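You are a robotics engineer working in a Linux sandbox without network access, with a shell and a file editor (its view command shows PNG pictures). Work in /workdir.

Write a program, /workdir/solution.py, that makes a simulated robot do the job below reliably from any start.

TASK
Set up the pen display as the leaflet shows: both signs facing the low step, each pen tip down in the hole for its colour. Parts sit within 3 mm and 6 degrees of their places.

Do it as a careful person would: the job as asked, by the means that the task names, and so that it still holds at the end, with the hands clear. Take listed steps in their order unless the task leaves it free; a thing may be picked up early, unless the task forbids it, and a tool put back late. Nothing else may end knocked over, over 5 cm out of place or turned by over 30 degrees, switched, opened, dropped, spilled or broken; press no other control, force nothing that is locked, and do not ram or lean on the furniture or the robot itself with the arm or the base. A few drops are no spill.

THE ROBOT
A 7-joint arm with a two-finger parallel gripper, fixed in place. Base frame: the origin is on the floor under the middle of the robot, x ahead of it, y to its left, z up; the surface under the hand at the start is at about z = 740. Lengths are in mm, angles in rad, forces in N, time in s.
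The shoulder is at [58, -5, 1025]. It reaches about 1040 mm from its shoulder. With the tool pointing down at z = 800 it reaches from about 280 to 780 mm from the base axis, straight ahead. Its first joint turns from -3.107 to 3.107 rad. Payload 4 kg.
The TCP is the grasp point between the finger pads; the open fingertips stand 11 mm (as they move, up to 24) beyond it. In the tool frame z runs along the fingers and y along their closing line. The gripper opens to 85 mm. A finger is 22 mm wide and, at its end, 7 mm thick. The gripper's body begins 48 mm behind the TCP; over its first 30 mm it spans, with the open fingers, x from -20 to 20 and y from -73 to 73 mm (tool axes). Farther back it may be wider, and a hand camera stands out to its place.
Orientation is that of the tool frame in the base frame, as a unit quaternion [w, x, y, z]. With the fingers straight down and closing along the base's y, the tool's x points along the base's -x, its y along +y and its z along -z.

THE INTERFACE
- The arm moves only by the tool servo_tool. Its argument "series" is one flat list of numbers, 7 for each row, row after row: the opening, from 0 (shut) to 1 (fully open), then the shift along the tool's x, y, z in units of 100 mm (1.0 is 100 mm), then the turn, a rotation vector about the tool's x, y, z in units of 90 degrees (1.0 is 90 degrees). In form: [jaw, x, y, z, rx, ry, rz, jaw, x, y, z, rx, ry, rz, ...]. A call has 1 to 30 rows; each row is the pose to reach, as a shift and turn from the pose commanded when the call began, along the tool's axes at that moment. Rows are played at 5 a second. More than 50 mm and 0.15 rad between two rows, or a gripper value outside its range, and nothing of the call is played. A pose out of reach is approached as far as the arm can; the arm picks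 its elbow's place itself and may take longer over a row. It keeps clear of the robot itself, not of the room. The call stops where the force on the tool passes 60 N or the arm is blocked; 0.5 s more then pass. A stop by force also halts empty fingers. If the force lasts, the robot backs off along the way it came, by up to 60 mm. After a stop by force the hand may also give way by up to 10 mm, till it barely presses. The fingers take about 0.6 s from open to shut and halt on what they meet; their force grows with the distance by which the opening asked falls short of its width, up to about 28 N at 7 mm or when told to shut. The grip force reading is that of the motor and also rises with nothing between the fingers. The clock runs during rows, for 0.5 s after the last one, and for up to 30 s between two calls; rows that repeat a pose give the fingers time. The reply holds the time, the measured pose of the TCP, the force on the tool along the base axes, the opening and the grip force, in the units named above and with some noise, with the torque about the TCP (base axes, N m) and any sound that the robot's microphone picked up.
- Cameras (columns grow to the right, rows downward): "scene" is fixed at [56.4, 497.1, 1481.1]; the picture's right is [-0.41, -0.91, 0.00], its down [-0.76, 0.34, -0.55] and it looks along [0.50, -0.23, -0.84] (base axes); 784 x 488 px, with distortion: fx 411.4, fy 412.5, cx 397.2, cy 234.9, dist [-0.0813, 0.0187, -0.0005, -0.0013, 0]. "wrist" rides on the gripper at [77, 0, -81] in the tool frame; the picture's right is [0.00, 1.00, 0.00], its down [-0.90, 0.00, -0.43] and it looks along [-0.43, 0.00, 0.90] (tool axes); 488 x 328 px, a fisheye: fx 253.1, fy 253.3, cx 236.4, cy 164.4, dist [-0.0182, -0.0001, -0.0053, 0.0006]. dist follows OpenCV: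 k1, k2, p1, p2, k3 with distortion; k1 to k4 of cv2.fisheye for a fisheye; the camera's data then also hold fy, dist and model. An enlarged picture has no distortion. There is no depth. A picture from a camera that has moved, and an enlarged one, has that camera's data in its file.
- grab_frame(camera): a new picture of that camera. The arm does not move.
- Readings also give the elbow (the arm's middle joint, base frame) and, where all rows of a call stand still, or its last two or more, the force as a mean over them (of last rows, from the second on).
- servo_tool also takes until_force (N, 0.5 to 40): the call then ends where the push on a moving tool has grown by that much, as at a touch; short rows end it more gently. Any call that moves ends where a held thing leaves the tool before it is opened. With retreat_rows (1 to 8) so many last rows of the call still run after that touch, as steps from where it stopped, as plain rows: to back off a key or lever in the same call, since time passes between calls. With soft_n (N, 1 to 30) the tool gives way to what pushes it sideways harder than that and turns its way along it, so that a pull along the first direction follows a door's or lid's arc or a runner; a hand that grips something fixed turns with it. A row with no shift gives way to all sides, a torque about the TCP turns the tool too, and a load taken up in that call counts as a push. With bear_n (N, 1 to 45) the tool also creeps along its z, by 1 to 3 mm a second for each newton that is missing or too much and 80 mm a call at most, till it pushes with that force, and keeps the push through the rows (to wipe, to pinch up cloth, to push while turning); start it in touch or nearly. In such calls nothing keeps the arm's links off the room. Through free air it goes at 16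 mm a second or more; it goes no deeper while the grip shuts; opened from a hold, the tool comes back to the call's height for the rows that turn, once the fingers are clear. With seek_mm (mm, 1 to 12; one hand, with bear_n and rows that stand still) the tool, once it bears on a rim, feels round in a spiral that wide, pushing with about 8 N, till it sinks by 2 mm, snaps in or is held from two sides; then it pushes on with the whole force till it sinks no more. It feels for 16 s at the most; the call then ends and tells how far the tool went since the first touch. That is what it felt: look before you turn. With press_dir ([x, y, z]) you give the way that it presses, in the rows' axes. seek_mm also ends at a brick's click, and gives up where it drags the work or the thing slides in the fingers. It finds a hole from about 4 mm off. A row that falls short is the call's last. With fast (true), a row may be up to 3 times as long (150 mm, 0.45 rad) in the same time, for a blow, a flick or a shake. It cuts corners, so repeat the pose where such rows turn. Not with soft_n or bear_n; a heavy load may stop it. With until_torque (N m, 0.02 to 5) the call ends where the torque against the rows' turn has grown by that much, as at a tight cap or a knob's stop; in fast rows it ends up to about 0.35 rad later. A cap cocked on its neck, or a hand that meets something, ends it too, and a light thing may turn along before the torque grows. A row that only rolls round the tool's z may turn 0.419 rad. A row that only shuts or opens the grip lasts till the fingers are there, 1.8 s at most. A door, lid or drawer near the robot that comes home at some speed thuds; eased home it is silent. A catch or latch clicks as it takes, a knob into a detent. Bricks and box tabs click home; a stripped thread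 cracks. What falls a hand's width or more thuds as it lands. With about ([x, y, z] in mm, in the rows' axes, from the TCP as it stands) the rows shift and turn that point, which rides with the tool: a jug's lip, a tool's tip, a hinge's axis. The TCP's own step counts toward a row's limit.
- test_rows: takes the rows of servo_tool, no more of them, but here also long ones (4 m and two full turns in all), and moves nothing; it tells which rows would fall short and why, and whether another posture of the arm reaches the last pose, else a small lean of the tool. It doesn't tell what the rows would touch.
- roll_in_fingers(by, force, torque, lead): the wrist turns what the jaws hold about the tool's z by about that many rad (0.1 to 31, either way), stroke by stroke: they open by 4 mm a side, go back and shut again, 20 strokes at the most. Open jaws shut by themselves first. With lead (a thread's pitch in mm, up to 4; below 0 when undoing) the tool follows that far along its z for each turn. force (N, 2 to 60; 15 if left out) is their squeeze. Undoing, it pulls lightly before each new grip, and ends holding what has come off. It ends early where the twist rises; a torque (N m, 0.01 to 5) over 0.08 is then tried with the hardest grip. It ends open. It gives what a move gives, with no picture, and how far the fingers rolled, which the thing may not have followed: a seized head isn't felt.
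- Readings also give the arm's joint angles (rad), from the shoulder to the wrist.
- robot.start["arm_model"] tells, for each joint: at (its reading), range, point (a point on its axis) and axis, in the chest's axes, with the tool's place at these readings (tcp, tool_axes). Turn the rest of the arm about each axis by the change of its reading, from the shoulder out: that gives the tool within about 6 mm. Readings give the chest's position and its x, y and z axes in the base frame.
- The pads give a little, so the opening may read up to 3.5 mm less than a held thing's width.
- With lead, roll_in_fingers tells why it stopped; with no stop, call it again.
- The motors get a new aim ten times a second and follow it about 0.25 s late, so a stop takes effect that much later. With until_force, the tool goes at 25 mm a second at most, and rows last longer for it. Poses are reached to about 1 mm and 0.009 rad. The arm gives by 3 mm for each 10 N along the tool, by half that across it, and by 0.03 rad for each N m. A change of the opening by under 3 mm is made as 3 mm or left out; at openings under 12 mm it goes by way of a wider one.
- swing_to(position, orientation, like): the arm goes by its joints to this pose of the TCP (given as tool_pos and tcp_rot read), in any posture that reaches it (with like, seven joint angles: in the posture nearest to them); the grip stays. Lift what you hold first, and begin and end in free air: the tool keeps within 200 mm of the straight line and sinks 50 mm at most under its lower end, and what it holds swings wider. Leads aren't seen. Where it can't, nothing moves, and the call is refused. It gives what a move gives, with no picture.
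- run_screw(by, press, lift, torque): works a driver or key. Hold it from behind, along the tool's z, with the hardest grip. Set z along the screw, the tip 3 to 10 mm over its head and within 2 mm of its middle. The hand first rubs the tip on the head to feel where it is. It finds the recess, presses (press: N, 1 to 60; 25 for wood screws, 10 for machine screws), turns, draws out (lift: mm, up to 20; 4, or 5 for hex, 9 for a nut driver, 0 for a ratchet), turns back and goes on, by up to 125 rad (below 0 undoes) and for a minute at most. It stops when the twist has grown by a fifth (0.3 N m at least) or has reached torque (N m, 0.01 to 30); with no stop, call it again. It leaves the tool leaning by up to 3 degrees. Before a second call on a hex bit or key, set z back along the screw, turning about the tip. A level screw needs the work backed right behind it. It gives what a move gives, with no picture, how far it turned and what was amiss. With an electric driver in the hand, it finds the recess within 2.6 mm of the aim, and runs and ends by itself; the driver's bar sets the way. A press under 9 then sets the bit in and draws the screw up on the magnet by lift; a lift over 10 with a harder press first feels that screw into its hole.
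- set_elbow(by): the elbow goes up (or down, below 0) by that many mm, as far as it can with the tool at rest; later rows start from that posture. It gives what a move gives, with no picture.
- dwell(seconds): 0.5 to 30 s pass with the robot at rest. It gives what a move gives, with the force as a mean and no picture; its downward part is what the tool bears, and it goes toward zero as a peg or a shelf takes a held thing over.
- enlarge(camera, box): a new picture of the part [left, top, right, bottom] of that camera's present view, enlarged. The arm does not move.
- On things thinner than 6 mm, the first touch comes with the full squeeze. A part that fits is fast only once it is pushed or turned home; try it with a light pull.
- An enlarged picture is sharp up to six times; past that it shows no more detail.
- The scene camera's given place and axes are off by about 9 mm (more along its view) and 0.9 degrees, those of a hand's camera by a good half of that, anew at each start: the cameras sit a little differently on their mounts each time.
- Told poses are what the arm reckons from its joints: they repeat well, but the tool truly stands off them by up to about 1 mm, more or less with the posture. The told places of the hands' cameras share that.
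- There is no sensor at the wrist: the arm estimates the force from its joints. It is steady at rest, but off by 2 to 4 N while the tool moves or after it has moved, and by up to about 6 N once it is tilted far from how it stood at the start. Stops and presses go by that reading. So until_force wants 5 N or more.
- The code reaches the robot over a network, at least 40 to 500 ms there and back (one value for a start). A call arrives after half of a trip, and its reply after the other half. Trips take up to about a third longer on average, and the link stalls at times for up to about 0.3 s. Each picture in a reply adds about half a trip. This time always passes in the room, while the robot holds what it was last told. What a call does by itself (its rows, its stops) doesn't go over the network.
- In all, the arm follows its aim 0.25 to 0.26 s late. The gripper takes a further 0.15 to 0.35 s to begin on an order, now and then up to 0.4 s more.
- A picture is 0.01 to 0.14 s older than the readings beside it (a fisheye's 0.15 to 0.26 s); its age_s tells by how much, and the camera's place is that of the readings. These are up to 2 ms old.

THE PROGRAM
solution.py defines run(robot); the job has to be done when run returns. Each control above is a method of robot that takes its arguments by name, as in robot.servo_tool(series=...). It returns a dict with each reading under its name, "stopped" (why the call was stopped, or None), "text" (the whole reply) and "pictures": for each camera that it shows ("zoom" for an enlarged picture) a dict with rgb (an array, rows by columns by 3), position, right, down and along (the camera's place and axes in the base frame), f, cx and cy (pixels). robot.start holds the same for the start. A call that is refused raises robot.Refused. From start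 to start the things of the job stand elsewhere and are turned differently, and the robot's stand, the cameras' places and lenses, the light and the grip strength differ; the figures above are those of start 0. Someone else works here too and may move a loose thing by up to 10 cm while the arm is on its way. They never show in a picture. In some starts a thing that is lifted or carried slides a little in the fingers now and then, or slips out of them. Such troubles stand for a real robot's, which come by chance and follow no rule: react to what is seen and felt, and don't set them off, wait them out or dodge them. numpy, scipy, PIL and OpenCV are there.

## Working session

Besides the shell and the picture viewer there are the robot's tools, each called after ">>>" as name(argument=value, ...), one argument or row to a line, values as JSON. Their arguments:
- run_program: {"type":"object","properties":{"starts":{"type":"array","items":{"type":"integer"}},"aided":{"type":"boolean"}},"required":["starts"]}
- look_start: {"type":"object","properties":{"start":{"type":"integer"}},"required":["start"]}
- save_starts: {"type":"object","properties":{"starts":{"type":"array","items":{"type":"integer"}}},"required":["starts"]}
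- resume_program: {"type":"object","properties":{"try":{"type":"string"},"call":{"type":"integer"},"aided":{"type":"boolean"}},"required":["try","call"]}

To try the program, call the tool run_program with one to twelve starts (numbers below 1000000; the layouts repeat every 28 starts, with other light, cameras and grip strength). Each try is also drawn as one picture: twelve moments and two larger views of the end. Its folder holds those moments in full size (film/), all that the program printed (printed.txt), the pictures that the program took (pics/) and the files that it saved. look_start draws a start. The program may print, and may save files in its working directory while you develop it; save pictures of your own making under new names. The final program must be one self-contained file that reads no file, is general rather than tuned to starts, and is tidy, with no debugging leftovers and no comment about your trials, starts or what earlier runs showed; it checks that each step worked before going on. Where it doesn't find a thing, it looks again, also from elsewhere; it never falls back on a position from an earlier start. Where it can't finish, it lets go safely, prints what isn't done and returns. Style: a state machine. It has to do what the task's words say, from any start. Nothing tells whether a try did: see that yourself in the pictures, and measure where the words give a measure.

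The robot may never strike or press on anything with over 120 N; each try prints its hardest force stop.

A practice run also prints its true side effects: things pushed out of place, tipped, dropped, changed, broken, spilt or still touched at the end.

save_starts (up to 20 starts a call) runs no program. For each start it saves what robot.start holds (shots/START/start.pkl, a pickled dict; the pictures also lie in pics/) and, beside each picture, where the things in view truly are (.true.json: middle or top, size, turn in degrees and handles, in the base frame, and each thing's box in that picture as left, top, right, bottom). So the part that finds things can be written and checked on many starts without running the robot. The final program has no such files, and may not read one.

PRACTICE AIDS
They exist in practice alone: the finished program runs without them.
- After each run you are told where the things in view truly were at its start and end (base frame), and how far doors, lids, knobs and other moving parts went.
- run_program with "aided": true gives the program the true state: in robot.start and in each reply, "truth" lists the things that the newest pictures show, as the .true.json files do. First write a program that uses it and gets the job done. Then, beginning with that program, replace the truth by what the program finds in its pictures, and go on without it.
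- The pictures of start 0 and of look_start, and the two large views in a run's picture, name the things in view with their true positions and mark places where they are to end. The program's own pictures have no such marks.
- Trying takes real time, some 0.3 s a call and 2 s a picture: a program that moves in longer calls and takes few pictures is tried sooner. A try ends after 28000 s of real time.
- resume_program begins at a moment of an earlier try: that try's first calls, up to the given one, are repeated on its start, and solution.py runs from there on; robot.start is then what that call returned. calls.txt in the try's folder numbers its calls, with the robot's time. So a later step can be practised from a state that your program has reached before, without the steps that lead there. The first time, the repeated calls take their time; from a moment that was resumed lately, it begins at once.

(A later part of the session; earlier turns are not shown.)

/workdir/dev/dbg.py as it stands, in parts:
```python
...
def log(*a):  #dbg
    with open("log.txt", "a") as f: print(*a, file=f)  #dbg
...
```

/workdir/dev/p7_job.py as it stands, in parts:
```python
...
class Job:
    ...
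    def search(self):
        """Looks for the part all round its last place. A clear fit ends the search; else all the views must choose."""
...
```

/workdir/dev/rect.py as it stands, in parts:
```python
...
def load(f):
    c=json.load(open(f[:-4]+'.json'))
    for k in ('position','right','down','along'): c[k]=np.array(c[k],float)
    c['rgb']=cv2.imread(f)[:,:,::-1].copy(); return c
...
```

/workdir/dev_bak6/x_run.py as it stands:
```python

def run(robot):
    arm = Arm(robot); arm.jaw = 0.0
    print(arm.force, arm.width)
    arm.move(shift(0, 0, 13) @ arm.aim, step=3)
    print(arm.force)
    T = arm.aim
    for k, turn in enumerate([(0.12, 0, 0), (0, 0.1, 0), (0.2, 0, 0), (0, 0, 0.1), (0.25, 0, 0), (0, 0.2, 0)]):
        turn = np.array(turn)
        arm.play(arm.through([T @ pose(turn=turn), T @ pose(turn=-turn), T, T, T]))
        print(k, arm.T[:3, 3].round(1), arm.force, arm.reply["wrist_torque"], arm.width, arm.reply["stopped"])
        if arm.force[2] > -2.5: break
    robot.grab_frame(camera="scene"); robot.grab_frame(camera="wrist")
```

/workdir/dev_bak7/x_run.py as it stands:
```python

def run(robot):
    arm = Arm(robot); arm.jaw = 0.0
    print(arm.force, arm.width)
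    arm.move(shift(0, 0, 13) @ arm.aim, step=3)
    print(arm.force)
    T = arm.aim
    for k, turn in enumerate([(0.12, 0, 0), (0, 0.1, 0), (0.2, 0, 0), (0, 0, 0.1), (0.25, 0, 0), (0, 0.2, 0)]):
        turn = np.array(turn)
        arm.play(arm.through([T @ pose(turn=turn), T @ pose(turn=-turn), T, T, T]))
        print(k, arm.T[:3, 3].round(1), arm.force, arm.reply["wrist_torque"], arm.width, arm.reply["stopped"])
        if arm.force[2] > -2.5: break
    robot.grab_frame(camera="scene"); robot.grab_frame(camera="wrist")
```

```bash
cd /workdir/dev; cat p5_look.py hooks.py dbg.py
```

```text
# ---------------------------------------------------------------- finding things

ROUGH = doubt([5, 5, 8], [0.015, 0.015, 0.05])
ON_TABLE = doubt([2, 2, 0.6], [0.002, 0.002, 0.012])
ASKEW = doubt([4, 4, 4], [0.1, 0.1, 0.06])


def ranked(fits):
    return sorted(fits, key=lambda fit: -fit.share ** 2 * np.sqrt(fit.count))


def find_level(holder, shape, centre, half, views, others, spread):
    """The best fit of a holder, dressed as shape, that lies within half of centre. Its outline fits either way round."""
    def either_way(T, views):
        return [refine(shape, T @ flat(0, 0, 0, flip), views, others, spread) for flip in HALF_TURNS]

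    level, yaws = shift(*centre[:2], holder.height), np.arange(0, np.pi, 0.05)
    fits = [fit for view in views for T in sweep(holder.outline, level, view, others, half, yaws, 6)
            for fit in either_way(T, [view])]
    return ranked(either_way(hunt(shape, ranked(fits)[0].T, views, others, spread).T, views))[0]


def fit_steps(T, view, others, tool):
    """A side in the fingers shows only its rim: the edges across it tell how it has slid, the others how it leans."""
    slides = doubt([3, 0, 5], [0, 0.08, 0], tool)[:, [0, 2, 4]]
    slide = best_twists(lambda twists, blur: edge_scores(SIDE_STEPS, T, twists, view, others, blur), slides, 6000, 0.08)[0]
    return hunt(SIDE, T @ untwist(slide), [view], others, doubt([0.01, 0.6, 0.01], [0.006, 1e-4, 0.006], tool), 300)


def pen_samples(eye):
    """Points on a pen's coloured part, and points just outside of that part's outline as it is seen from eye."""
    heights = np.r_[21.5:32:1.5, 32:128:6, 128:144.5:1]
    axis, radii = heights[:, None] * UP, np.interp(heights, *PEN_COLOURED)[:, None]
    side = unit(np.cross(UP, eye))
    spokes = [np.cos(angle) * side + np.sin(angle) * np.cross(UP, side) for angle in EIGHTH_TURNS]
    inside = np.vstack([axis + k * (radii - 1.2) * side for k in (-1, 0, 1)])
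    around = np.vstack([axis + (radii + 1.5) * spoke for spoke in spokes]
                       + [z * UP + r * spoke for z, r in ((18.5, 4), (16.5, 4), (146.5, 1.5)) for spoke in spokes])
    rays = around[:, None] + unit(around - eye)[:, None] * np.arange(-30, 31, 1.5)[:, None]
    covered = np.hypot(rays[..., 0], rays[..., 1]) < np.interp(rays[..., 2], *PEN_COLOURED, left=-1, right=-1) + 0.7
    return inside, around[~covered.any(1)]


def contrast(view, hue, T, twists, samples, blur):
    """By how much more the hue shows at a shape's inner samples than at its outer ones, at each of these twists from T."""
    inside, outside = (lookup(view.field(blur, hue), scattered(view, T, twists, points)).mean(1) for points in samples)
    return inside - outside


def fit_pen(hue, T, views, others, spread, tries=1500):
    """A pen's glitter blurs its edges, so it is fitted by its colour. The colour's contrast stands for the share."""
    samples = [(view, [points[view.unhidden(apply(T, points), others)]
                       for points in pen_samples(apply(inv(T), view.camera[:3, 3]))]) for view in views]

    def score(twists, blur):
        return sum((contrast(view, hue, T, twists, pair, blur) for view, pair in samples if min(map(len, pair)) >= 12),
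                   np.zeros(len(twists))) / len(views)

    best = best_twists(score, spread, tries, 0.01)[:1]
    found = T @ untwist(best[0])
    in_view = sum(view.unhidden(apply(found, np.arange(20.0, 145.0)[:, None] * UP), others).sum() for view in views)
    return Fit(found, np.sqrt(max(score(best, 1.0)[0], 0.0) * 1.2), in_view)


def fit_pen_end(T, view, others, tool):
    """A pen in the fingers shows little but where its colour ends. Returns the least turn and slide that agree with that."""
    end = 20 * UP + 5.5 * unit(apply(inv(T), view.camera[:3, 3]) * (1, 1, 0))

    def moved(turn, slide):
        return T @ tool @ pose(turn=(0, 0.08 * turn, 0)) @ inv(tool) @ shift(0, 0, -2 * slide)

    def pixels(steps):
        return view.pixels(np.array([apply(moved(*step), end) for step in steps]))

    here, turned, slid = pixels([(0, 0), (0.1, 0), (0, 0.1)])
    steps = np.linspace(-5, 5, 251)[:, None] * unit(np.array([turned - here, slid - here]) @ (slid - here))
    tints = unit(lookup(view.soft, pixels(steps)) + 10) - np.median(unit(view.soft + 10), (0, 1))
    own = np.median(tints[:40], 0)
    agreement = (tints @ own - np.linalg.norm(np.cross(tints, own), axis=1)) / (own @ own)
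    last = np.argmax(np.cumsum(np.clip(agreement, -0.3, 0.7) - 0.3))
    clear = view.unhidden(np.array([apply(moved(*steps[k]), end) for k in (0, last, 125)]), others).all()
    log("  pen end", steps[last], clear, own)  #dbg
    return moved(*steps[last]) if clear and 40 < last < 245 else T


def pen_stands(hue, T, views, others):
    """Whether views from different sides all show a pen in a seat at T. To one alone, a pen that leans may look the same."""
    fits = [fit_pen(hue, T, [view], others, 2 * PENS.play) for view in views]
    log("  stands", [(round(fit.share, 2), fit.count, fit.blind) for fit in fits])  #dbg
    return sum(fit.good(0.6, 20) for fit in fits) >= 2 and all(fit.good(0.42, 15) or fit.blind for fit in fits)


def pen_colour(hue, T, views, others):
    """How well the upper end of a pen at T, where it doesn't mirror the light, agrees with the hue."""
    points = apply(T, np.arange(122.0, 145.0, 0.5)[:, None] * UP)
    colours = np.vstack([lookup(view.soft, view.pixels(points[view.unhidden(points, others)])) for view in views])
    return float(likeness(colours, hue).mean()) if len(colours) else 0.0


def hue_patches(view, hue, z, width, others):
    """The larger patches of this hue that are less wide than width, each as points at height z."""
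    image, plane = view.top_down(z, view.camera[:2, 3], 560, 2.0)
    mask = cv2.morphologyEx(likeness(image, hue), cv2.MORPH_TOPHAT, np.ones((width // 2, width // 2))) > 0.25
    mask[mask] = view.unhidden(plane[mask], others)
    count, labels = cv2.connectedComponents(cv2.morphologyEx(mask.astype(np.uint8), cv2.MORPH_CLOSE, np.ones((3, 3))))
    sizes = np.bincount(labels.ravel())
    return [plane[labels == k] for k in sorted(range(1, count), key=lambda k: -sizes[k])[:5] if sizes[k] > 80]


def loosely(part):
    """The doubt about a part that may lean on something."""
    middle = shift(*part.shape.middle)
    return doubt([12, 12, 14], [0.25, 0.25, 1e-4], middle) if part.kind is PENS else doubt([5] * 3, [0.14] * 3, middle)


def fit_near(part, T, views, others, spread, tries=1500):
    if part.kind is PENS:
        return fit_pen(part.hue, T, views, others, spread, tries)
    return hunt(part.shape, T, views, others, spread, tries)


def plate_samples(shape):
    """Points on a flat shape's middle plane: some just within its outline, some just outside of it."""
    normal = np.eye(3)[np.argmin(shape.high - shape.low)]
    out = np.cross(shape.tangents, normal)
    points = np.vstack([shape.points + k * out for k in (-5, 5)])[np.tile(np.linalg.norm(out, axis=1) > 0.5, 2)]
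    points -= np.outer(points @ normal, normal)
    within = ((points[:, None] > shape.boxes[:, 0]) & (points[:, None] < shape.boxes[:, 1])).all(2).any(1)
    return points[within][::5], points[~within][::5]


def silhouette_poses(part, view, middles):
    """Poses, tilted ones too, at which a flat part would cover a patch of its hue that has one of these middles."""
    samples, found = plate_samples(part.shape), []
    spread = doubt([14] * 3, [0.45] * 3, shift(*part.kind.balance))
    for T in (part.kind.lying(lie, *middle[:2], middle[2] - 10, yaw) for middle in middles for lie in part.kind.lies for yaw in EIGHTH_TURNS):
        best = best_twists(lambda twists, blur: contrast(view, part.hue, T, twists, samples, blur), spread, 1500)[:1]
        found.append((contrast(view, part.hue, T, best, samples, 1.4)[0], T @ untwist(best[0])))
    return [T for _, T in sorted(found, key=lambda option: -option[0])[:4]]


def unexplained(view, part, world):
    """The view without the other things' edges, which could be taken for the part's."""
    rest = View(view.lens, view.carrier, view.mount, view.width)
    for thing in world.standing(part, *world.pens) if part.kind is not PENS else ():
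        points, tangents = visible_edges(thing.shape, thing.T, view, world.solids(part, thing))
        strokes = view.pixels(apply(thing.T, np.stack([points - 2.2 * tangents, points + 2.2 * tangents], 1)))
        cv2.polylines(rest.valid, list(np.round(strokes).astype(np.int32)), False, 0, 2)
    return rest


def level_poses(part, view, others, areas):
    """Poses in which the view may show the part lying level in one of the areas, each given by its centre and half its width."""
    poses = [T for centre, half in areas for lie in part.kind.lies for z in TABLE_Z + np.array([0, 22, 54]) for T in
             sweep(part.shape, part.kind.lying(lie, *centre[:2], z), view, others, half, np.arange(0, 6.28, 0.06))]
    return [fit.T for fit in ranked(refine(part.shape, T, [view], others, ASKEW) for T in poses)[:6]]


def in_reach(point):
    return 330 < np.linalg.norm(point[:2]) < 900


def lying_poses(part, view, rest, others):
    """Poses in which the part may lie on the table or on other things, going by the view's hues and the edges of the rest."""
    kind, eye = part.kind, view.camera[:3, 3]
    patches = hue_patches(view, part.hue, TABLE_Z + 45, 26 if kind is PENS else 110, others) if part.hue else []
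    if kind is PENS:
        return [kind.lying(X_UP, *(eye + (patch.mean(0) - eye) * (eye[2] - z - 5) / (eye[2] - patch[0, 2]))[:2], z,
                           main_direction(patch)) for patch in patches for z in (TABLE_Z + 6, TABLE_Z + 45)]
    middles = [patch.mean(0) for patch in patches if in_reach(patch.mean(0))]
    areas = [(middle, 50) for middle in middles]
    if kind is RISERS:
        return level_poses(part, rest, others, areas)
    return level_poses(part, rest, others, areas + [(eye, 330)]) + silhouette_poses(part, view, middles)


def guess_poses(part, view, world):
    """Fits of a lost part to the view, best first: in a seat, under the place where it was last, or lying loose."""
    others, last, rest = world.solids(part), part.last_pose, unexplained(view, part, world)
    seated = [min((seat.T @ flat(0, 0, 0, spin) for spin in HALF_TURNS), key=lambda T: apart(T, last)[1])
              for seat in world.seats_for(part)]
    fallen = [world.fallen(part, last @ turn_about(part.kind.balance, (pitch, 0, 0))) for pitch in (0, 0.45, -0.45)]
    fits = [fit_near(part, T, [rest], others, loosely(part), 3000)
            for T in seated + [last] + fallen + lying_poses(part, view, rest, others)]
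    return ranked(fit for fit in fits if fit.good(0.5) and world.can_be_at(part, fit.T)
                  and in_reach(apply(fit.T, part.shape.middle)))


def loose_fits(part, T, views, others):
    """Fits of the part near T, to close views.

    A pen or sign may lie either way round, a sign on either face; a sign that stands on end leans one way or the other."""
    def closing_in(T, scales):
        for scale in scales:
            fit = fit_near(part, T, views, others, scale * loosely(part), int(1500 + 4500 * scale))
            T = fit.T
        return fit

    if part.kind is PENS:
        rough = closing_in(T, (1.5, 1, 0.3)).T
        return [closing_in(rough @ turn_about((0, 0, 82.5), (flip, 0, 0)), (0.3, 0.1)) for flip in HALF_TURNS]
    fits = [closing_in(T, (scale, 0.3)) for scale in (1, 0.5)]
    if part.kind in SIGNS and abs(T[2, 0]) > 0.9:
        fits += [closing_in(T @ turn_about((-88 * T[2, 0], 0, 0), (0, 0, lean)), (0.5, 0.3)) for lean in (-0.18, 0.18)]
    if part.kind in SIGNS:
        fits.append(closing_in(ranked(fits)[0].T @ turn_about(part.shape.middle, (0, np.pi, 0)), (0.3, 0.15)))
    for fit in fits:
        if part.kind in SIGNS and not faces_front(part.shape, fit.T, views, others):
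            fit.T = fit.T @ flat(0, 0, 0, np.pi)
    return fits


def faces_front(sign, T, views, others):
    """Whether a sign at T has its print on the front. Print makes the brightness of a face vary."""
    x, z = np.meshgrid(np.arange(-65.0, 65.0, 0.7), np.arange(12.0, sign.high[2] - 5, 0.7))
    votes = 0.0
    for view in views:
        facing = -unit(apply(inv(T), view.camera[:3, 3]) - sign.middle)[1]
        points = apply(T, np.stack([x, np.full_like(x, -2 * np.sign(facing)), z], -1))
        seen = view.unhidden(points.reshape(-1, 3), others).reshape(x.shape)
        grey = lookup(view.soft, view.pixels(points)).mean(2)
        steps = np.abs(grey[:, 3:] - grey[:, :-3])[seen[:, 3:] & seen[:, :-3]]
        if len(steps) > 300:
            log("  print", round(facing, 2), steps.mean() / (grey.mean() + 20))  #dbg
            votes += facing * np.clip(steps.mean() / (grey.mean() + 20) / 0.026 - 1, -1, 1)
    return votes >= 0
MODE = open("/workdir/dev/mode.txt").read().split() or [""]
START = int(os.getcwd().split("start")[-1])
RNG = np.random.default_rng(START)
FAULTS = {}
if MODE[0] == "faults":
    FAULTS = eval(open("/workdir/dev/faults.txt").read()).get(START, {})
def true_name(p):
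    return {"left side": "stepped side", "right side": "stepped side", "riser": "riser block", "low rail": "pen rail", "high rail": "pen rail"}.get(p.name, p.name.replace(" pen", " click pen"))
def truths(job):
    seen = {}
    for cam in ("scene", "wrist"):
        for t in job.robot.grab_frame(camera=cam).get("truth", []): seen[t["name"], tuple(t["centre"])] = t
    return list(seen.values())
def resume(job):
    return None
def let_slip(job, h, along=0.0):
    arm = job.arm; w = arm.width
    if along:
        goal = job.mover.above(job.hand_for(job.transfer.seat.sink + 8), 15, 25)
        rows = arm.through(job.mover.legs_to(goal)[0]); k = max(1, int(len(rows) * along))
        arm.play(rows[:k]); more = rows[k:k + 3] or [arm.aim]
    else:
        rows = arm.line(shift(0, 0, h) @ arm.aim, 30)
        more = arm.line(shift(0, 0, arm.headroom(arm.aim, h + 60)) @ arm.aim, 20, rows[-1])
        arm.play(rows)
    arm.jaw = (w + 4) / 85
    arm.play([arm.aim] * 2); job.part.lose()
    arm.play(more + more[-1:] * 2)
def hook(job, state):
    log(f"[{job.arm.reply['t']:.0f}]", state.__name__, job.part.name if job.part else "", "J", job.arm.joints.round(1))
    if state.__name__ == "carry" and job.part.name in FAULTS:
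        f = FAULTS.pop(job.part.name)
        def slip():
            let_slip(job, *f)
            raise Trouble("injected slip")
        return slip
    if state.__name__ == "choose" and "until" in FAULTS and not [k for k in FAULTS if k != "until"] and all(p.done for p in job.world.parts if p.step <= FAULTS["until"]):
        return job.park
def verdict(job):
    try:
        seen = truths(job)
        if not seen: return
        b = [t for t in seen if t["name"] == "resin base"][0]
        B = flat(*b["centre"][:2], 764, yaw_of(job.world.base.T)); out = []
        for p in job.world.parts:
            if "until" in FAULTS and p.step > FAULTS["until"]: continue
            want = apply(B @ p.seat.local, p.shape.middle)
            c = [t for t in seen if t["name"] == true_name(p)]
            if not c: out.append(p.name[:5] + "?"); continue
            t = min(c, key=lambda t: np.linalg.norm(t["centre"] - want)); d = np.linalg.norm(t["centre"] - want)
            if p in job.world.signs and abs(wrap(np.radians(t["yaw"] - b["yaw"]))) > 0.2: out.append(p.name + " BACKWARDS")
            if d > (3.3 if p.kind is PENS else 2.8) or t["tilt"] > 4: out.append(f"{p.name} {d:.1f}mm {t['tilt']}deg")
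        print("VERDICT", out or "ok", "t", round(job.arm.reply["t"]))
    except Exception as e:
        print("verdict failed", repr(e))

# ---- saving and restoring the job's state, for resume_program
def _shared(job, old=False):
    objs = [job.robot, job.arm, job.eyes, job.mover]
    for k in (SIDES, RISERS, RAILS, PRICES, HEADERS, PENS): objs += [k, k.shape] + (k.grasps[:len(k.grasps) - 64] if old and k in SIGNS else k.grasps)
    return objs + [BASE, PEN_BOARD, PARTS_BOARD, BOARD]
def save_state(job, state):
    ids = {id(o): k for k, o in enumerate(_shared(job))}
    classes = {c: c.__name__ for c in (World, Holder, Part, Seat, Transfer, Grasp)}
    class P(pickle.Pickler):
        def persistent_id(self, o):
            if isinstance(o, type) and o in classes: return classes[o]
            return ids.get(id(o))
    d = {k: getattr(job, k) for k in ("world", "part", "transfer", "origin", "attempts", "troubles", "surveyed")}
    os.makedirs("states", exist_ok=True)
    with open(f"states/{job.arm.reply['t']:07.1f}_{state.__name__}.pkl", "wb") as f:
        P(f).dump((d, job.eyes.mount, job.eyes.told_mount, job.arm.jaw, job.arm.aim, (state.__name__, job.eyes.white)))
def load_state(job, file):
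    objs = _shared(job, int(file.split("/runs/")[1][:3]) <= 34)
    class U(pickle.Unpickler):
        def persistent_load(self, k): return globals()[k] if isinstance(k, str) else objs[k]
    d, job.eyes.mount, job.eyes.told_mount, job.arm.jaw, job.arm.aim, name = U(open(file, "rb")).load()
    name, job.eyes.white = name if isinstance(name, tuple) else (name, np.ones(3))
    job.__dict__.update(d); job.mover.world = job.world
    for p in job.world.parts: p.__dict__.setdefault("failed_grasps", []); p.__dict__.setdefault("drags", 0)
    return getattr(job, name)
def resume(job):
    if job.robot.start["t"] > 0.5: return load_state(job, open("/workdir/dev/resume.txt").read().strip())
_hook = hook
def hook(job, state):
    if state.__name__ in ("choose", "survey", "search", "locate", "take", "insert"): save_state(job, state)
    return _hook(job, state)
def run(robot):
    if robot.start["t"] > 0.5 and "wrist" not in robot.start.get("pictures", {}):
        robot.start["pictures"] = robot.grab_frame(camera="wrist")["pictures"]
    Job(robot).run()
import time, os, pickle, glob  #dbg
np.set_printoptions(precision=3, suppress=True, linewidth=190)  #dbg
def log(*a):  #dbg
    with open("log.txt", "a") as f: print(*a, file=f)  #dbg
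exec(open("/workdir/dev/hooks.py").read()) if os.path.exists("/workdir/dev/hooks.py") else None  #dbg
```

```bash
cd /workdir/dev; cat p2_vision.py; cat lg.sh; cat ed.py; cat mode.txt; cat resume.txt
```

```text
# ---------------------------------------------------------------- vision

class View:
    """One picture with its lens. The camera stands at carrier @ mount."""

    def __init__(self, picture, carrier, mount, width=None):
        self.lens = picture
        self.rgb = np.asarray(picture["rgb"], np.float32)
        self.carrier, self.mount, self.width = carrier, mount, width
        self.soft = cv2.GaussianBlur(self.rgb, (0, 0), 0.8)
        self.valid = np.ones(self.rgb.shape[:2], np.uint8)
        if picture.get("model") == "fisheye":
            self.valid = (cv2.blur(self.rgb.max(2), (3, 3)) > 8).astype(np.uint8)
        self.valid = cv2.erode(self.valid, np.ones((7, 7), np.uint8), borderValue=0)
        self.corner = 0.5 if "model" in picture else 0.0
        self.fields = {}

    @property
    def camera(self):
        return self.carrier @ self.mount

    def project(self, points):
        """Pixels of points given in the camera's frame."""
        lens, x, y, z = self.lens, points[..., 0], points[..., 1], points[..., 2]
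        k = lens.get("dist", (0, 0, 0, 0))
        if lens.get("model") == "fisheye":
            r = np.hypot(x, y) + 1e-9
            t = np.minimum(np.arctan2(r, z), 1.4)
            t2 = t * t
            gain = t * (1 + t2 * (k[0] + t2 * (k[1] + t2 * (k[2] + t2 * k[3])))) / r
            x, y = x * gain, y * gain
        else:
            z = np.maximum(z, 1.0)
            x, y = x / z, y / z
            r2 = np.minimum(x * x + y * y, 3.0)
            gain = 1 + r2 * (k[0] + r2 * k[1])
            x, y = (x * gain + 2 * k[2] * x * y + k[3] * (r2 + 2 * x * x),
                    y * gain + 2 * k[3] * x * y + k[2] * (r2 + 2 * y * y))
        return np.stack([lens["cx"] + lens["f"] * x, lens["cy"] + lens.get("fy", lens["f"]) * y], -1) - self.corner

    def pixels(self, points):
        return self.project(apply(inv(self.camera), points))

    def inside(self, pixels):
        h, w = self.valid.shape
        return self.valid[np.clip(pixels[..., 1], 0, h - 1).astype(int), np.clip(pixels[..., 0], 0, w - 1).astype(int)] > 0

    def field(self, blur, hue=None):
        """The picture's edges, or its likeness to a hue, blurred."""
        if (blur, hue) not in self.fields:
            sharp = edge_field(self.soft) * self.valid[..., None] if hue is None else likeness(self.soft, hue) * self.valid
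            self.fields[blur, hue] = cv2.GaussianBlur(sharp, (0, 0), blur)
        return self.fields[blur, hue]

    def unhidden(self, points, others):
        """Which points are in the picture, with neither the hand nor one of the other solids in front."""
        free = self.inside(self.pixels(points))
        eye = self.camera[:3, 3]
        if self.width is not None:
            others = list(others) + [(hand_boxes(self.width)[:-2], self.carrier, 1.0)]
        for boxes, T, margin in others:
            back = inv(T)
            free[free] = ~ray_hits(apply(back, eye), apply(back, points[free]), boxes, margin)
        return free

    def top_down(self, z, centre, half, step):
        """The picture laid onto a level plane, and the points of that plane."""
        ticks = np.arange(-half, half + step / 2, step)
        x, y = np.meshgrid(centre[0] + ticks, centre[1] + ticks)
        points = np.stack([x, y, np.full_like(x, z)], -1)
        return lookup(self.soft, self.pixels(points)), points


def lookup(image, pixels):
    """Interpolated values of an image at an array of pixels."""
    flat_pixels = pixels.reshape(-1, 2).astype(np.float32)
    count = len(flat_pixels)
    padded = np.zeros((-(-max(count, 1) // 1024) * 1024, 2), np.float32)
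    padded[:count] = flat_pixels
    values = cv2.remap(image, padded.reshape(-1, 1024, 2), None, cv2.INTER_LINEAR, borderMode=cv2.BORDER_REPLICATE)
    return values.reshape(len(padded), -1)[:count].reshape(pixels.shape[:-1] + image.shape[2:])


def edge_field(image, floor=3.5):
    """Edge direction as a doubled angle; its length nears 1 on any clear edge."""
    gx = cv2.Sobel(image, cv2.CV_32F, 1, 0, scale=0.125)
    gy = cv2.Sobel(image, cv2.CV_32F, 0, 1, scale=0.125)
    xx, yy, xy = (gx * gx).sum(2), (gy * gy).sum(2), (gx * gy).sum(2)
    energy = xx + yy + 1e-6
    size = np.sqrt(energy)
    crest = size / (cv2.dilate(size, np.ones((5, 5), np.uint8)) + 1e-6)
    return np.stack([xx - yy, 2 * xy], -1) * (crest ** 2 / (energy + floor ** 2))[..., None]


def likeness(rgb, hue):
    """How well each colour agrees with a hue, from 0 to 1."""
    hues, saturation, value = cv2.cvtColor(rgb.reshape(-1, 1, 3) / 255, cv2.COLOR_RGB2HSV)[:, 0].T
    gap = (hues - hue + 180) % 360 - 180
    return (np.exp(-(gap / 20) ** 2) * np.clip((saturation - 0.1) / 0.3, 0, 1) * (value > 0.1)).reshape(rgb.shape[:-1])


def visible_edges(shape, T, view, others):
    """The shape's edge points, with their directions, that the view should show."""
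    eye = apply(inv(T), view.camera[:3, 3])
    points, tangents = shape.points, shape.tangents
    keep = np.linalg.norm(np.cross(unit(points - eye), tangents), axis=1) > 0.2
    keep &= ~ray_hits(eye, points, shape.boxes, -0.02)
    keep[keep] = view.unhidden(apply(T, points[keep]), others)
    return points[keep], tangents[keep]


def normals_in(view, to_camera, points, tangents):
    at = view.project(apply(to_camera, points))
    along = unit(view.project(apply(to_camera, points + 0.2 * tangents)) - at)
    return at, np.stack([-along[:, 1], along[:, 0]], -1)


def find_edges(view, at, normals, reach):
    """For each point, the distance along its normal to the likeliest edge within reach, and a weight for it."""
    steps = np.arange(-reach - 1.5, reach + 1.51, 0.5)
    along = np.stack([normals[:, 1], -normals[:, 0]], -1)
    line = at[:, None] + steps[None, :, None] * normals[:, None]
    profile = sum(lookup(view.soft, line + k * along[:, None]) for k in (-1.2, 0, 1.2)) / 3
    slope = np.linalg.norm(profile[:, 2:] - profile[:, :-2], axis=2)
    before, here, after = slope[:, :-2], slope[:, 1:-1], slope[:, 2:]
    places = steps[2:-2]
    merit = np.where((here >= before) & (here > after) & (here > 2.0), np.sqrt(here), 0) * np.exp(-(places / reach) ** 2)
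    rows, best = np.arange(len(at)), merit.argmax(1)
    before, here, after = before[rows, best], here[rows, best], after[rows, best]
    offset = places[best] + 0.25 * (before - after) / np.minimum(before - 2 * here + after, -1e-6)
    found = merit[rows, best] > 0
    return np.where(found, offset, 0), np.where(found, here ** 2 / (here ** 2 + 25), 0)


def edge_terms(shape, T, view, others, reach):
    """Edge distances in one view, their weights, and how they change with a twist of the shape."""
    points, tangents = visible_edges(shape, T, view, others)
    to_camera = inv(view.camera) @ T
    at, normals = normals_in(view, to_camera, points, tangents)
    offsets, weights = find_edges(view, at, normals, reach)
    gradient = np.stack([((view.project(apply(to_camera, points + 0.01 * axis)) - at) * normals).sum(1) / 0.01
                         for axis in np.eye(3)], -1)
    return offsets, weights, np.hstack([gradient, np.cross(points, gradient)]), points


class Fit:
    """A fitted pose and the share of the expected edge points that were found. It is blind if too few were in view."""

    def __init__(self, T, share, expected):
        self.T, self.share, self.count, self.blind = T, float(share), round(share * expected), expected < 35

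    def good(self, share=0.5, count=30):
        return self.share >= share and self.count >= count


def doubt(shifts, turns, frame=np.eye(4)):
    """Maps unit errors to twists of a shape that may shift and turn by so much along and about the frame's axes."""
    axes, spread = frame[:3, :3], np.zeros((6, 6))
    spread[:3, :3], spread[3:, 3:] = axes * shifts, axes * turns
    spread[:3, 3:] = np.cross(frame[:3, 3], spread[3:, 3:].T).T
    return spread


def refine(shape, T, views, others, spread, reaches=(4, 3, 2, 1.5, 1.5), prior=None):
    """Pulls the pose onto the edges. spread is the doubt about the prior pose."""
    prior = T if prior is None else prior
    stiffness = 4.0 * np.linalg.inv(spread @ spread.T)
    offsets = weights = np.zeros(0)
    for reach in reaches:
        terms = [edge_terms(shape, T, view, others, reach) for view in views]
        offsets, weights, slopes = (np.concatenate([t[k] for t in terms]) for k in range(3))
        step, drift = np.zeros(6), twist(inv(prior) @ T)
        for scale in (reach, reach / 2, reach / 3, reach / 3):
            w = weights / (1 + ((offsets - slopes @ step) / scale) ** 2) ** 2
            step = np.linalg.solve((slopes.T * w) @ slopes + stiffness, (slopes.T * w) @ offsets - stiffness @ drift)
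        offsets = offsets - slopes @ step
        T = T @ untwist(step)
    found = (np.abs(offsets) < 0.9) & (weights > 0.2)
    return Fit(T, found.mean() if len(found) else 0.0, len(found))


def scattered(view, T, twists, points):
    """The pixels of a shape's points at each of these twists from T."""
    to_camera = inv(view.camera) @ T
    turns = (to_camera[:3, :3] @ Rotation.from_rotvec(twists[:, 3:]).as_matrix()).transpose(0, 2, 1)
    return view.project(points @ turns + apply(to_camera, twists[:, :3])[:, None])


def edge_scores(shape, T, twists, view, others, blur):
    """How well the picture's edges agree with the shape at each of these twists from T."""
    points, tangents = visible_edges(shape, T, view, others)
    if len(points) < 8:
        return np.zeros(len(twists))
    stride = 1 + len(points) // 220
    points, tangents = points[::stride], tangents[::stride]
    at = scattered(view, T, twists, points)
    along = unit(scattered(view, T, twists, points + 0.2 * tangents) - at)
    field = lookup(view.field(blur), at)
    tx, ty = along[..., 0], along[..., 1]
    return (field[..., 0] * (ty * ty - tx * tx) - field[..., 1] * 2 * tx * ty).mean(1)


def best_twists(score, spread, tries, caution=0.0):
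    """Twists within the spread, best first by score(twists, blur). caution weighs against the larger ones."""
    rng, free = np.random.default_rng(0), spread.shape[1]
    cloud = rng.normal(size=(tries, free)) * rng.uniform(0.05, 1.3, (tries, 1))
    for blur, scatter in ((3.0, 0.2), (2.0, 0.07), (1.4, 0.025), (1.4, 0.0)):
        merit = score(cloud @ spread.T, blur)
        leaders = cloud[np.argsort(caution * abs(merit.max()) * np.linalg.norm(cloud, axis=1) - merit)[:40]]
        cloud = np.vstack([leaders, np.repeat(leaders, 15, 0) + rng.normal(size=(600, free)) * scatter])
    return leaders @ spread.T


def hunt(shape, T, views, others, spread, tries=1500):
    """The best fit among poses scattered round T by spread."""
    leaders = best_twists(lambda twists, blur: sum(edge_scores(shape, T, twists, view, others, blur) for view in views),
                          spread, tries)
    fits = [refine(shape, T @ untwist(d), views, others, spread, prior=T) for d in (np.zeros(6), leaders[0], leaders[20])]
    return max(fits, key=lambda fit: fit.share * np.sqrt(fit.count))


def sweep(shape, T, view, others, half, yaws, keep=4):
    """Likely poses of a shape that lies like T, anywhere within half of T and turned by one of the yaws.

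    Its edges along and across must both agree with the picture, so that one long line is not enough."""
    step = float(np.clip(np.linalg.norm(view.camera[:3, 3] - T[:3, 3]) / view.lens["f"], 1.0 + half / 300, 3.0))
    points, tangents = apply(T, shape.points) - T[:3, 3], shape.tangents @ T[:3, :3].T
    levels, counts = np.unique(np.round(points[np.abs(tangents[:, 2]) < 0.1, 2] + 0.01), return_counts=True)
    level = levels[np.argmax(counts + 0.01 * levels)]
    chosen = (np.abs(points[:, 2] - level) < 0.6) & (np.abs(tangents[:, 2]) < 0.1)
    points, angles = points[chosen, :2], np.arctan2(tangents[chosen, 1], tangents[chosen, 0]) + np.pi / 2
    across = (np.cos(2 * (angles - angles[0])) < 0).astype(int)
    radius = int(np.linalg.norm(points, axis=1).max() / step) + 2
    image, plane = view.top_down(T[2, 3] + level, T[:2, 3], half + radius * step, step)
    seen = view.unhidden(plane.reshape(-1, 3), others).reshape(plane.shape[:2])
    field = cv2.GaussianBlur(edge_field(image) * seen[..., None], (0, 0), 1.2).astype(np.float32)
    best, best_yaw = None, None
    for yaw in yaws:
        c, s = np.cos(yaw), np.sin(yaw)
        cells = np.round(points @ np.array([[c, s], [-s, c]]) / step).astype(int) + radius
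        stencils = np.zeros((2, 2 * radius + 1, 2 * radius + 1, 2), np.float32)
        np.add.at(stencils, (across, cells[:, 1], cells[:, 0]),
                  np.stack([np.cos(2 * (angles + yaw)), np.sin(2 * (angles + yaw))], -1))
        score = np.prod([np.maximum(cv2.matchTemplate(field, stencil, cv2.TM_CCORR), 0) for stencil in stencils], 0)
        if best is None:
            best, best_yaw = score, np.full(score.shape, yaw)
        best_yaw[score > best] = yaw
        best = np.maximum(best, score)
    poses = []
    for _ in range(keep):
        row, column = np.unravel_index(best.argmax(), best.shape)
        found = flat(0, 0, 0, best_yaw[row, column]) @ T
        found[:3, 3] = [*plane[row + radius, column + radius, :2], T[2, 3]]
        poses.append(found)
        cv2.circle(best, (int(column), int(row)), int(12 / step), -1e9, -1)
    return poses

#!/bin/bash
# lg.sh run_dir from_pattern [n]
sed -n "/$2/,\$p" /workdir/runs/$1/log.txt | grep -v -E "^  (way|holder|print|elbow|loose|seen)" | sed 's/  */ /g' | cut -c1-${4:-170} | head -${3:-60}
def sub(f,a,b,n=1):
    s=open(f).read(); assert s.count(a)==n,(f,a,s.count(a)); open(f,'w').write(s.replace(a,b))
faults
/workdir/runs/039_start212/states/00336.8_insert.pkl
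```

```bash
cd /workdir; python3 - <<'E'
import pickle,glob,numpy as np
for f in sorted(glob.glob('shots/*/start.pkl'),key=lambda s:int(s.split('/')[1])):
    s=pickle.load(open(f,'rb'))
    print(f.split('/')[1], np.round(s['joint angles'],2), np.round(s['tool_pos']), np.round(s['elbow']))
print(s['arm_model']['range'])
E
head -40 runs/039_start217/log.txt | cut -c1-200
```

```text
0 [-0.32  0.31 -0.89  1.72  0.25  1.23  2.51] [ 411.  136. 1014.] [ 175.  -46. 1427.]
1 [ 1.34  0.32  0.02  1.47 -0.01  1.35  1.83] [ 169.  428. 1046.] [  96.  129. 1424.]
2 [-0.77  0.77 -1.53  1.61  0.77  1.51  2.34] [ 474.   22. 1008.] [ 260. -208. 1331.]
3 [ 0.73  0.26 -0.06  1.48  0.02  1.4   2.35] [ 356.  291. 1070.] [ 142.   66. 1432.]
4 [-0.15  0.5   0.56  1.41 -0.27  1.31 -2.41] [ 491. -233. 1001.] [ 260.  -36. 1393.]
5 [-0.01  0.46 -0.71  1.42  0.3   1.37  2.43] [ 474.  197. 1035.] [ 243.   -9. 1404.]
6 [ 0.45  0.39 -0.25  1.32  0.09  1.44  2.45] [ 443.  268. 1064.] [ 206.   64. 1414.]
7 [ 0.94  0.4  -0.04  1.47  0.02  1.27  2.15] [ 320.  384. 1011.] [ 161.  130. 1412.]
8 [-0.01  0.22  0.32  1.52 -0.07  1.41 -2.81] [ 448. -101. 1075.] [ 153.   -6. 1435.]
9 [ 1.02  0.25 -0.02  1.7   0.01  1.2   2.1 ] [ 261.  341. 1009.] [ 119.   85. 1433.]
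10 [ 1.66  0.3  -0.    1.54  0.    1.31  1.48] [  19.  424. 1036.] [  54.  123. 1427.]
11 [ 0.68  0.38 -0.09  1.39  0.04  1.37  2.37] [ 401.  312. 1045.] [ 185.   93. 1416.]
12 [ 1.13  0.35 -0.03  1.46  0.01  1.33  1.98] [ 241.  411. 1036.] [ 126.  128. 1420.]
13 [-0.2   0.4  -0.86  1.54  0.31  1.35  2.45] [ 448.  160. 1038.] [ 214.  -40. 1414.]
14 [ 0.85  0.19 -0.    1.52  0.    1.43  2.29] [ 318.  295. 1085.] [ 117.   57. 1438.]
15 [ 0.5   0.46 -0.19  1.28  0.09  1.41  2.46] [ 462.  286. 1044.] [ 225.   85. 1402.]
16 [ 0.3   0.5  -0.39  1.39  0.19  1.28  2.44] [481. 253. 997.] [ 254.   54. 1394.]
17 [ 0.28  0.33  0.66  1.54 -0.2   1.34 -2.73] [ 478.  -84. 1041.] [ 195.   31. 1422.]
18 [ 1.26  0.38  0.05  1.39 -0.02  1.37  1.93] [ 215.  438. 1044.] [ 112.  147. 1416.]
19 [-0.21  0.26 -0.79  1.66  0.19  1.31  2.52] [ 403.  152. 1043.] [ 158.  -28. 1433.]
20 [ 1.19  0.34 -0.02  1.54  0.01  1.26  1.93] [ 216.  410. 1018.] [ 117.  127. 1422.]
21 [ 0.28  0.49  0.73  1.37 -0.32  1.4  -2.7 ] [ 538.  -77. 1028.] [ 256.   49. 1394.]
22 [-0.48  0.39 -1.12  1.41  0.35  1.56  2.53] [ 447.  106. 1105.] [ 193.  -79. 1416.]
23 [ 0.74  0.65  1.52  1.64 -0.65  1.48 -2.31] [ 475.  -60. 1016.] [ 259.  166. 1356.]
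24 [ 0.85  0.37 -0.04  1.53  0.02  1.25  2.25] [ 346.  346. 1009.] [ 164.  109. 1418.]
25 [ 0.56  0.37 -0.16  1.27  0.06  1.5   2.42] [ 422.  288. 1087.] [ 190.   76. 1418.]
26 [ 0.    0.22  0.38  1.55 -0.08  1.38 -2.76] [ 446. -113. 1066.] [ 156.   -5. 1434.]
27 [-0.51  0.44 -1.12  1.57  0.39  1.39  2.49] [ 448.  101. 1046.] [ 206.  -91. 1409.]
[[-3.05433, 3.05433], [-2.19911, 2.19911], [-3.05433, 3.05433], [0.03491, 2.53073], [-3.05433, 3.05433], [-2.04204, 2.04204], [-3.05433, 3.05433]]
[0] find_base  J [ 2.1 -0.8  1.4  1.6  0.8  1.7  2.5]
  spot base [478.494 313.322 752.956  -0.005   0.009   0.576] 0.9 375
[5] calibrate  J [ 2.1 -0.7  1.4  1.5  0.7  1.7  2.5]
  travel miss 45.80206245473564 0.04954088898871845 None [ 3.061 -0.806  1.58   1.253  0.836  1.775  1.477]
  travel miss 45.33975238939759 0.049742194875985475 None [ 3.063 -0.808  1.581  1.25   0.838  1.777  1.478]
TROUBLE the hand did not get there 9.7 85.2 None
[10] recover  J [ 3.1 -0.8  1.6  1.2  0.8  1.8  1.5]
[12] find_base  J [ 3.1 -0.8  1.6  1.2  0.8  1.8  1.5]
  travel miss 35.85148792254784 0.796476342831735 None [ 3.063 -0.794  1.574  1.232  0.829  1.787  1.408]
  travel miss 35.98749877757087 0.7366224913599655 None [ 3.056 -0.775  1.604  1.232  0.803  1.761  1.368]
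TROUBLE the hand did not get there 15.6 85.2 None
[16] recover  J [ 3.1 -0.8  1.6  1.2  0.8  1.8  1.4]
[18] find_base  J [ 3.1 -0.7  1.7  1.2  0.7  1.7  1.4]
  travel miss 41.82919386043959 0.6892551163996254 None [ 3.065 -0.724  1.682  1.206  0.742  1.742  1.377]
  travel miss 39.509732425299305 0.632769380573439 None [ 3.061 -0.707  1.717  1.213  0.71   1.714  1.337]
TROUBLE the hand did not get there 21.5 85.2 None
[22] recover  J [ 3.1 -0.7  1.7  1.2  0.7  1.7  1.3]
[24] find_base  J [ 3.1 -0.7  1.7  1.2  0.7  1.7  1.3]
  travel miss 45.097942310897935 0.5665355157884303 None [ 3.061 -0.75   1.616  1.192  0.787  1.77   1.23 ]
  travel miss 43.90282374115112 0.5426195421199415 None [ 3.063 -0.77   1.587  1.194  0.813  1.782  1.187]
TROUBLE the hand did not get there 27.4 85.2 None
[27] recover  J [ 3.1 -0.8  1.6  1.2  0.8  1.8  1.2]
[30] find_base  J [ 3.1 -0.8  1.6  1.2  0.8  1.8  1.2]
  travel miss 50.62698109725129 0.5146399680623307 None [ 3.058 -0.759  1.583  1.178  0.803  1.787  1.171]
  travel miss 49.746095596432234 0.4934807665728285 None [ 3.061 -0.757  1.59   1.178  0.801  1.784  1.15 ]
TROUBLE the hand did not get there 33.4 85.2 None
[33] recover  J [ 3.1 -0.8  1.6  1.2  0.8  1.8  1.2]
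[36] find_base  J [ 3.1 -0.8  1.5  1.2  0.9  1.8  1.1]
  travel miss 51.96741148181772 0.4326014915973933 None [ 3.065 -0.705  1.672  1.173  0.738  1.745  1.133]
  travel miss 50.13537543112778 0.41094989817468763 None [ 3.063 -0.707  1.674  1.175  0.737  1.738  1.112]
TROUBLE the hand did not get there 39.3 85.2 None
[39] recover  J [ 3.1 -0.7  1.7  1.2  0.7  1.7  1.1]
[42] find_base  J [ 3.1 -0.7  1.7  1.2  0.7  1.8  1.1]
  travel miss 59.552527379782404 0.37912496799437523 None [ 3.06  -0.698  1.674  1.15   0.73   1.749  1.096]
  travel miss 56.865651644969674 0.3625077382255107 None [ 3.063 -0.698  1.679  1.155  0.73   1.742  1.077]
TROUBLE the hand did not get there 45.2 85.2 None
[45] recover  J [ 3.1 -0.7  1.7  1.2  0.7  1.7  1.1]
[48] find_base  J [ 3.1 -0.7  1.6  1.1  0.8  1.8  1.1]
  travel miss 61.579523251703066 0.33757292371183967 None [ 3.058 -0.695  1.66   1.152  0.738  1.751  1.044]
  travel miss 58.9693010179468 0.3150898413589118 None [ 3.061 -0.681  1.695  1.159  0.712  1.73   1.035]
```

```bash
cd /workdir; cp -r dev dev_bak8; python3 - <<'E'
import glob,re,numpy as np
for f in sorted(glob.glob('runs/03[1-9]_*/log.txt')):
    J=[]
    for l in open(f):
        m=re.search(r' J \[(.*)\]',l)
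        if m: J.append([float(x) for x in m.group(1).split()])
    J=np.array(J)
    if len(J)>20:
        t=open(f).read()
        print(f.split('/')[1], J.min(0)[:3], J.max(0)[:3], 'unw',t.count('unwound'),'miss',t.count('travel miss'))
E
```

```text
032_start105 [-0.3  0.3 -1.2] [1.5 1.1 1.1] unw 0 miss 0
032_start107 [-0.4  0.5 -1.2] [1.4 1.3 0.1] unw 0 miss 0
032_start108 [-0.6  0.4 -1.4] [1.4 1.  0.4] unw 0 miss 0
032_start109 [-0.1  0.3 -1.6] [1.7 1.4 0.9] unw 0 miss 0
032_start110 [ 0.1  0.2 -0.9] [1.4 1.3 0.8] unw 0 miss 0
032_start201 [-2.4 -0.7 -1.5] [1.6 1.  0.7] unw 1 miss 0
033_start108 [-0.6  0.1 -1.2] [1.3 1.2 0.8] unw 0 miss 0
033_start109 [-0.   0.2 -0.7] [1.7 1.3 1. ] unw 0 miss 0
033_start110 [ 0.2  0.3 -0.9] [1.4 1.2 0.6] unw 0 miss 0
033_start111 [ 0.2  0.4 -1. ] [1.5 1.1 0.9] unw 0 miss 0
033_start112 [-0.7  0.1 -1.5] [1.2 1.2 1. ] unw 0 miss 0
033_start113 [-0.1  0.2 -1. ] [1.7 1.4 0.4] unw 0 miss 0
033_start114 [-0.8  0.4 -1.5] [1.9 1.3 0.4] unw 0 miss 0
033_start115 [-0.   0.2 -0.8] [1.3 1.  0.4] unw 0 miss 1
033_start116 [-0.6  0.3 -0.7] [1.  0.9 0.6] unw 0 miss 0
034_start108 [-0.6  0.4 -1.2] [1.3 1.2 0.3] unw 0 miss 0
034_start109 [-0.4  0.2 -1.5] [1.8 1.3 1. ] unw 0 miss 0
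034_start111 [ 0.1  0.3 -0.8] [1.4 0.8 0.9] unw 0 miss 0
034_start113 [-0.2  0.2 -1. ] [1.9 1.4 0.6] unw 0 miss 0
037_start109 [ 0.   0.2 -0.5] [1.7 1.3 1.3] unw 0 miss 0
038_start117 [ 0.8  0.3 -0.1] [1.7 1.  1.3] unw 0 miss 0
038_start118 [-0.   0.3 -1.4] [1.5 1.3 1.2] unw 0 miss 0
038_start119 [ 0.   0.1 -1. ] [1.6 1.4 1.2] unw 0 miss 0
038_start120 [-0.5  0.2 -0.6] [0.7 0.9 1. ] unw 0 miss 0
039_start209 [-0.5  0.4 -1. ] [ 1.1  1.4 -0. ] unw 0 miss 0
039_start210 [ 0.1  0.2 -0.5] [1.4 1.3 0.4] unw 0 miss 0
039_start211 [-0.1  0.2 -1. ] [1.4 1.3 0.1] unw 0 miss 0
039_start212 [-0.7  0.3 -1.4] [0.6 0.8 0.6] unw 0 miss 0
039_start213 [-0.4  0.4 -1.2] [1.4 1.1 0.1] unw 0 miss 0
039_start214 [ 0.7  0.3 -0.1] [1.9 1.1 1.2] unw 0 miss 0
039_start215 [ 0.5  0.3 -0.2] [1.7 1.1 1.6] unw 0 miss 0
039_start216 [ 0.4  0.4 -0.2] [1.5 1.2 1. ] unw 0 miss 0
039_start217 [ 2.1 -0.8  1.4] [ 3.1 -0.6  1.7] unw 0 miss 60
039_start218 [-0.4  0.2 -0.8] [1.5 1.1 1.1] unw 0 miss 0
039_start219 [ 0.4  0.4 -0.2] [1.4 1.2 1.1] unw 0 miss 0
039_start220 [-0.4  0.4 -1.1] [1.  1.2 0.3] unw 0 miss 0
```

```bash
cd /workdir/dev; ./lg.sh 039_start212 "insert price" 60 200; cat x_run.py; cat ../runs/040_start212/log.txt | cut -c1-220 | head -70
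```

```text
[337] insert price sign J [ 0.2 0.5 -0.2 2. 0.2 0.7 -0.5]
 felt 12.160268673087558 [1.1 0.8 1.9] stopped in row 10: the force o
 down [ 0.027 0.516 12.207 0.073 -0.009 0.007] [-1.14 -0.742 1.9 ]
 part [ 0.264 0.003 -0. -0. -0. -0.003] 0.66 68
[341] insert price sign J [ 0.2 0.6 -0.2 2. 0.3 0.7 -0.4]
[343] follow_holder price sign J [ 0.2 0.5 -0.2 2. 0.2 0.7 -0.4]
 spot base [442.392 46.219 764.131 -0. 0.001 0.052] 0.35 341
 spot base [441.537 33.649 764.267 0. 0. -3.089] 0.35 321
 spot base [441.293 56.55 764.254 0. 0.001 -3.09 ] 0.31 316
 spot base [443.047 33.047 763.959 0.001 0. -3.087] 0.47 299
 spot base [366.85 34.283 763.839 0. 0. -1.579] 0.35 316
TROUBLE the base is nowhere to be seen 386.1 4.2 None
[386] recover price sign J [-0.1 0.5 -0.4 1.1 0.2 1.6 1.1]
[386] carry price sign J [-0.1 0.5 -0.4 1.1 0.2 1.6 1.1]
 part [ 0.411 0.037 0. 0. 0. -0. ] 0.59 61
[395] follow_holder price sign J [ 0.2 0.4 -0.2 1.9 0.2 0.9 -0.4]
 spot base [442.804 33.414 764.041 0.001 -0. -3.09 ] 0.33 345
 spot base [441.521 33.48 764.201 0.001 0. -3.089] 0.35 328
 spot base [442.38 47.791 764.292 0. -0. -3.088] 0.33 323
 spot base [442.88 33.215 763.86 0.001 0. -3.087] 0.47 290
 spot base [441.082 57.873 764.02 0. 0.001 -3.095] 0.34 394
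TROUBLE the base is nowhere to be seen 439.5 4.2 None
[440] recover price sign J [-0.1 0.5 -0.4 1.1 0.2 1.6 1.1]
[440] carry price sign J [-0.1 0.5 -0.4 1.1 0.2 1.6 1.1]
 part [ 0.046 0.094 -0. -0.001 -0. -0.001] 0.5 52
[450] follow_holder price sign J [ 0.2 0.4 -0.2 1.9 0.2 0.9 -0.4]
 spot base [442.773 33.648 764.056 -0. 0. 0.051] 0.34 328
 spot base [441.64 33.851 764.184 0.001 -0. -3.089] 0.36 337
 spot base [442.677 33.032 764.275 0. -0. -3.088] 0.31 295
 spot base [443.65 32.957 764.066 0. 0. -3.087] 0.47 299
 spot base [440.21 58.043 763.984 0. 0.001 -3.089] 0.34 396
TROUBLE the base is nowhere to be seen 493.1 4.2 None
[493] recover price sign J [-0.1 0.5 -0.4 1.1 0.2 1.6 1.1]
[493] carry price sign J [-0.1 0.5 -0.4 1.1 0.2 1.6 1.1]
 part [ 0.498 -0.04 -0. -0.001 -0. 0.001] 0.41 42
[503] follow_holder price sign J [ 0.1 0.4 -0.2 1.9 0.2 0.9 -0.4]
 spot base [442.866 33.569 764.164 -0. 0. 0.052] 0.35 335
 spot base [441.787 33.51 764.136 0.001 -0. -3.089] 0.37 342
 spot base [442.336 47.653 764.21 -0. -0. -3.083] 0.32 308
 spot base [443.288 33.147 764.039 0. -0. -3.085] 0.47 290
 spot base [441.026 58.065 763.991 0. 0.001 -3.092] 0.32 379
TROUBLE the base is nowhere to be seen 546.8 4.2 None
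[547] recover price sign J [-0.1 0.5 -0.4 1.1 0.2 1.6 1.1]
[547] carry price sign J [-0.1 0.5 -0.4 1.1 0.2 1.6 1.1]
 part [ 0.298 0.158 0. 0. -0. -0. ] 0.45 46
[557] follow_holder price sign J [ 0.2 0.4 -0.2 1.9 0.2 0.9 -0.4]
 spot base [443.146 33.671 764.175 -0. 0. 0.053] 0.35 337
 spot base [442.062 33.14 764.195 0.001 0. 0.056] 0.39 343
 spot base [393.988 30.834 764.056 -0. 0. 0.052] 0.32 319
 spot base [443.197 33.273 763.945 0.001 0. -3.086] 0.46 294
 spot base [443.123 34.109 764.081 -0. 0. -3.086] 0.32 340
TROUBLE the base is nowhere to be seen 601.5 4.2 None
[602] recover price sign J [-0.1 0.5 -0.4 1.1 0.2 1.6 1.1]
[602] carry price sign J [-0.1 0.5 -0.4 1.1 0.2 1.6 1.1]
 part [ 0.553 0.24 -0. -0.001 0. -0.002] 0.54 56
[613] follow_holder price sign J [ 0.1 0.4 -0.2 1.9 0.2 0.9 -0.4]
 spot base [442.749 33.305 764.183 -0.001 0. -3.09 ] 0.33 355
 spot base [441.748 33.327 764.186 -0. 0. -3.087] 0.36 334
 spot base [441.146 57.936 764.112 0. -0.001 0.053] 0.32 316
 spot base [442.991 33.367 763.908 0.001 0. -3.088] 0.46 280

def run(robot):
    robot.start["pictures"] = robot.grab_frame(camera="wrist")["pictures"]
    job = Job(robot); load_state(job, open("/workdir/dev/resume.txt").read().strip())
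    arm, W, part = job.arm, job.world, job.part; B = inv(W.base.T)
    def show(tag):
        out = []
        for t in truths(job):
            if t["name"] in ("price sign", "pen rail", "stepped side", "resin base"):
                out.append(f'{t["name"][:5]} {apply(B, t["centre"]).round(1)} y{wrap(np.radians(t["yaw"]) - yaw_of(W.base.T)):.3f} t{t["tilt"]}')
        print(tag, "think", apply(B @ part.T, part.shape.middle).round(1), "F", B[:3, :3] @ arm.force, "|", "; ".join(sorted(out)))
    show("start")
    for h in (25, 20, 16, 13, 11, 9, 7, 5):
        ok = arm.move(job.hand_for(h), step=2, until_force=8); show(f"h{h} {ok}")
        if not ok: break
    for h in (15, 20, 30):
        arm.move(job.hand_for(h), step=6); show(f"up{h}")cat: ../runs/040_start212/log.txt: No such file or directory
```

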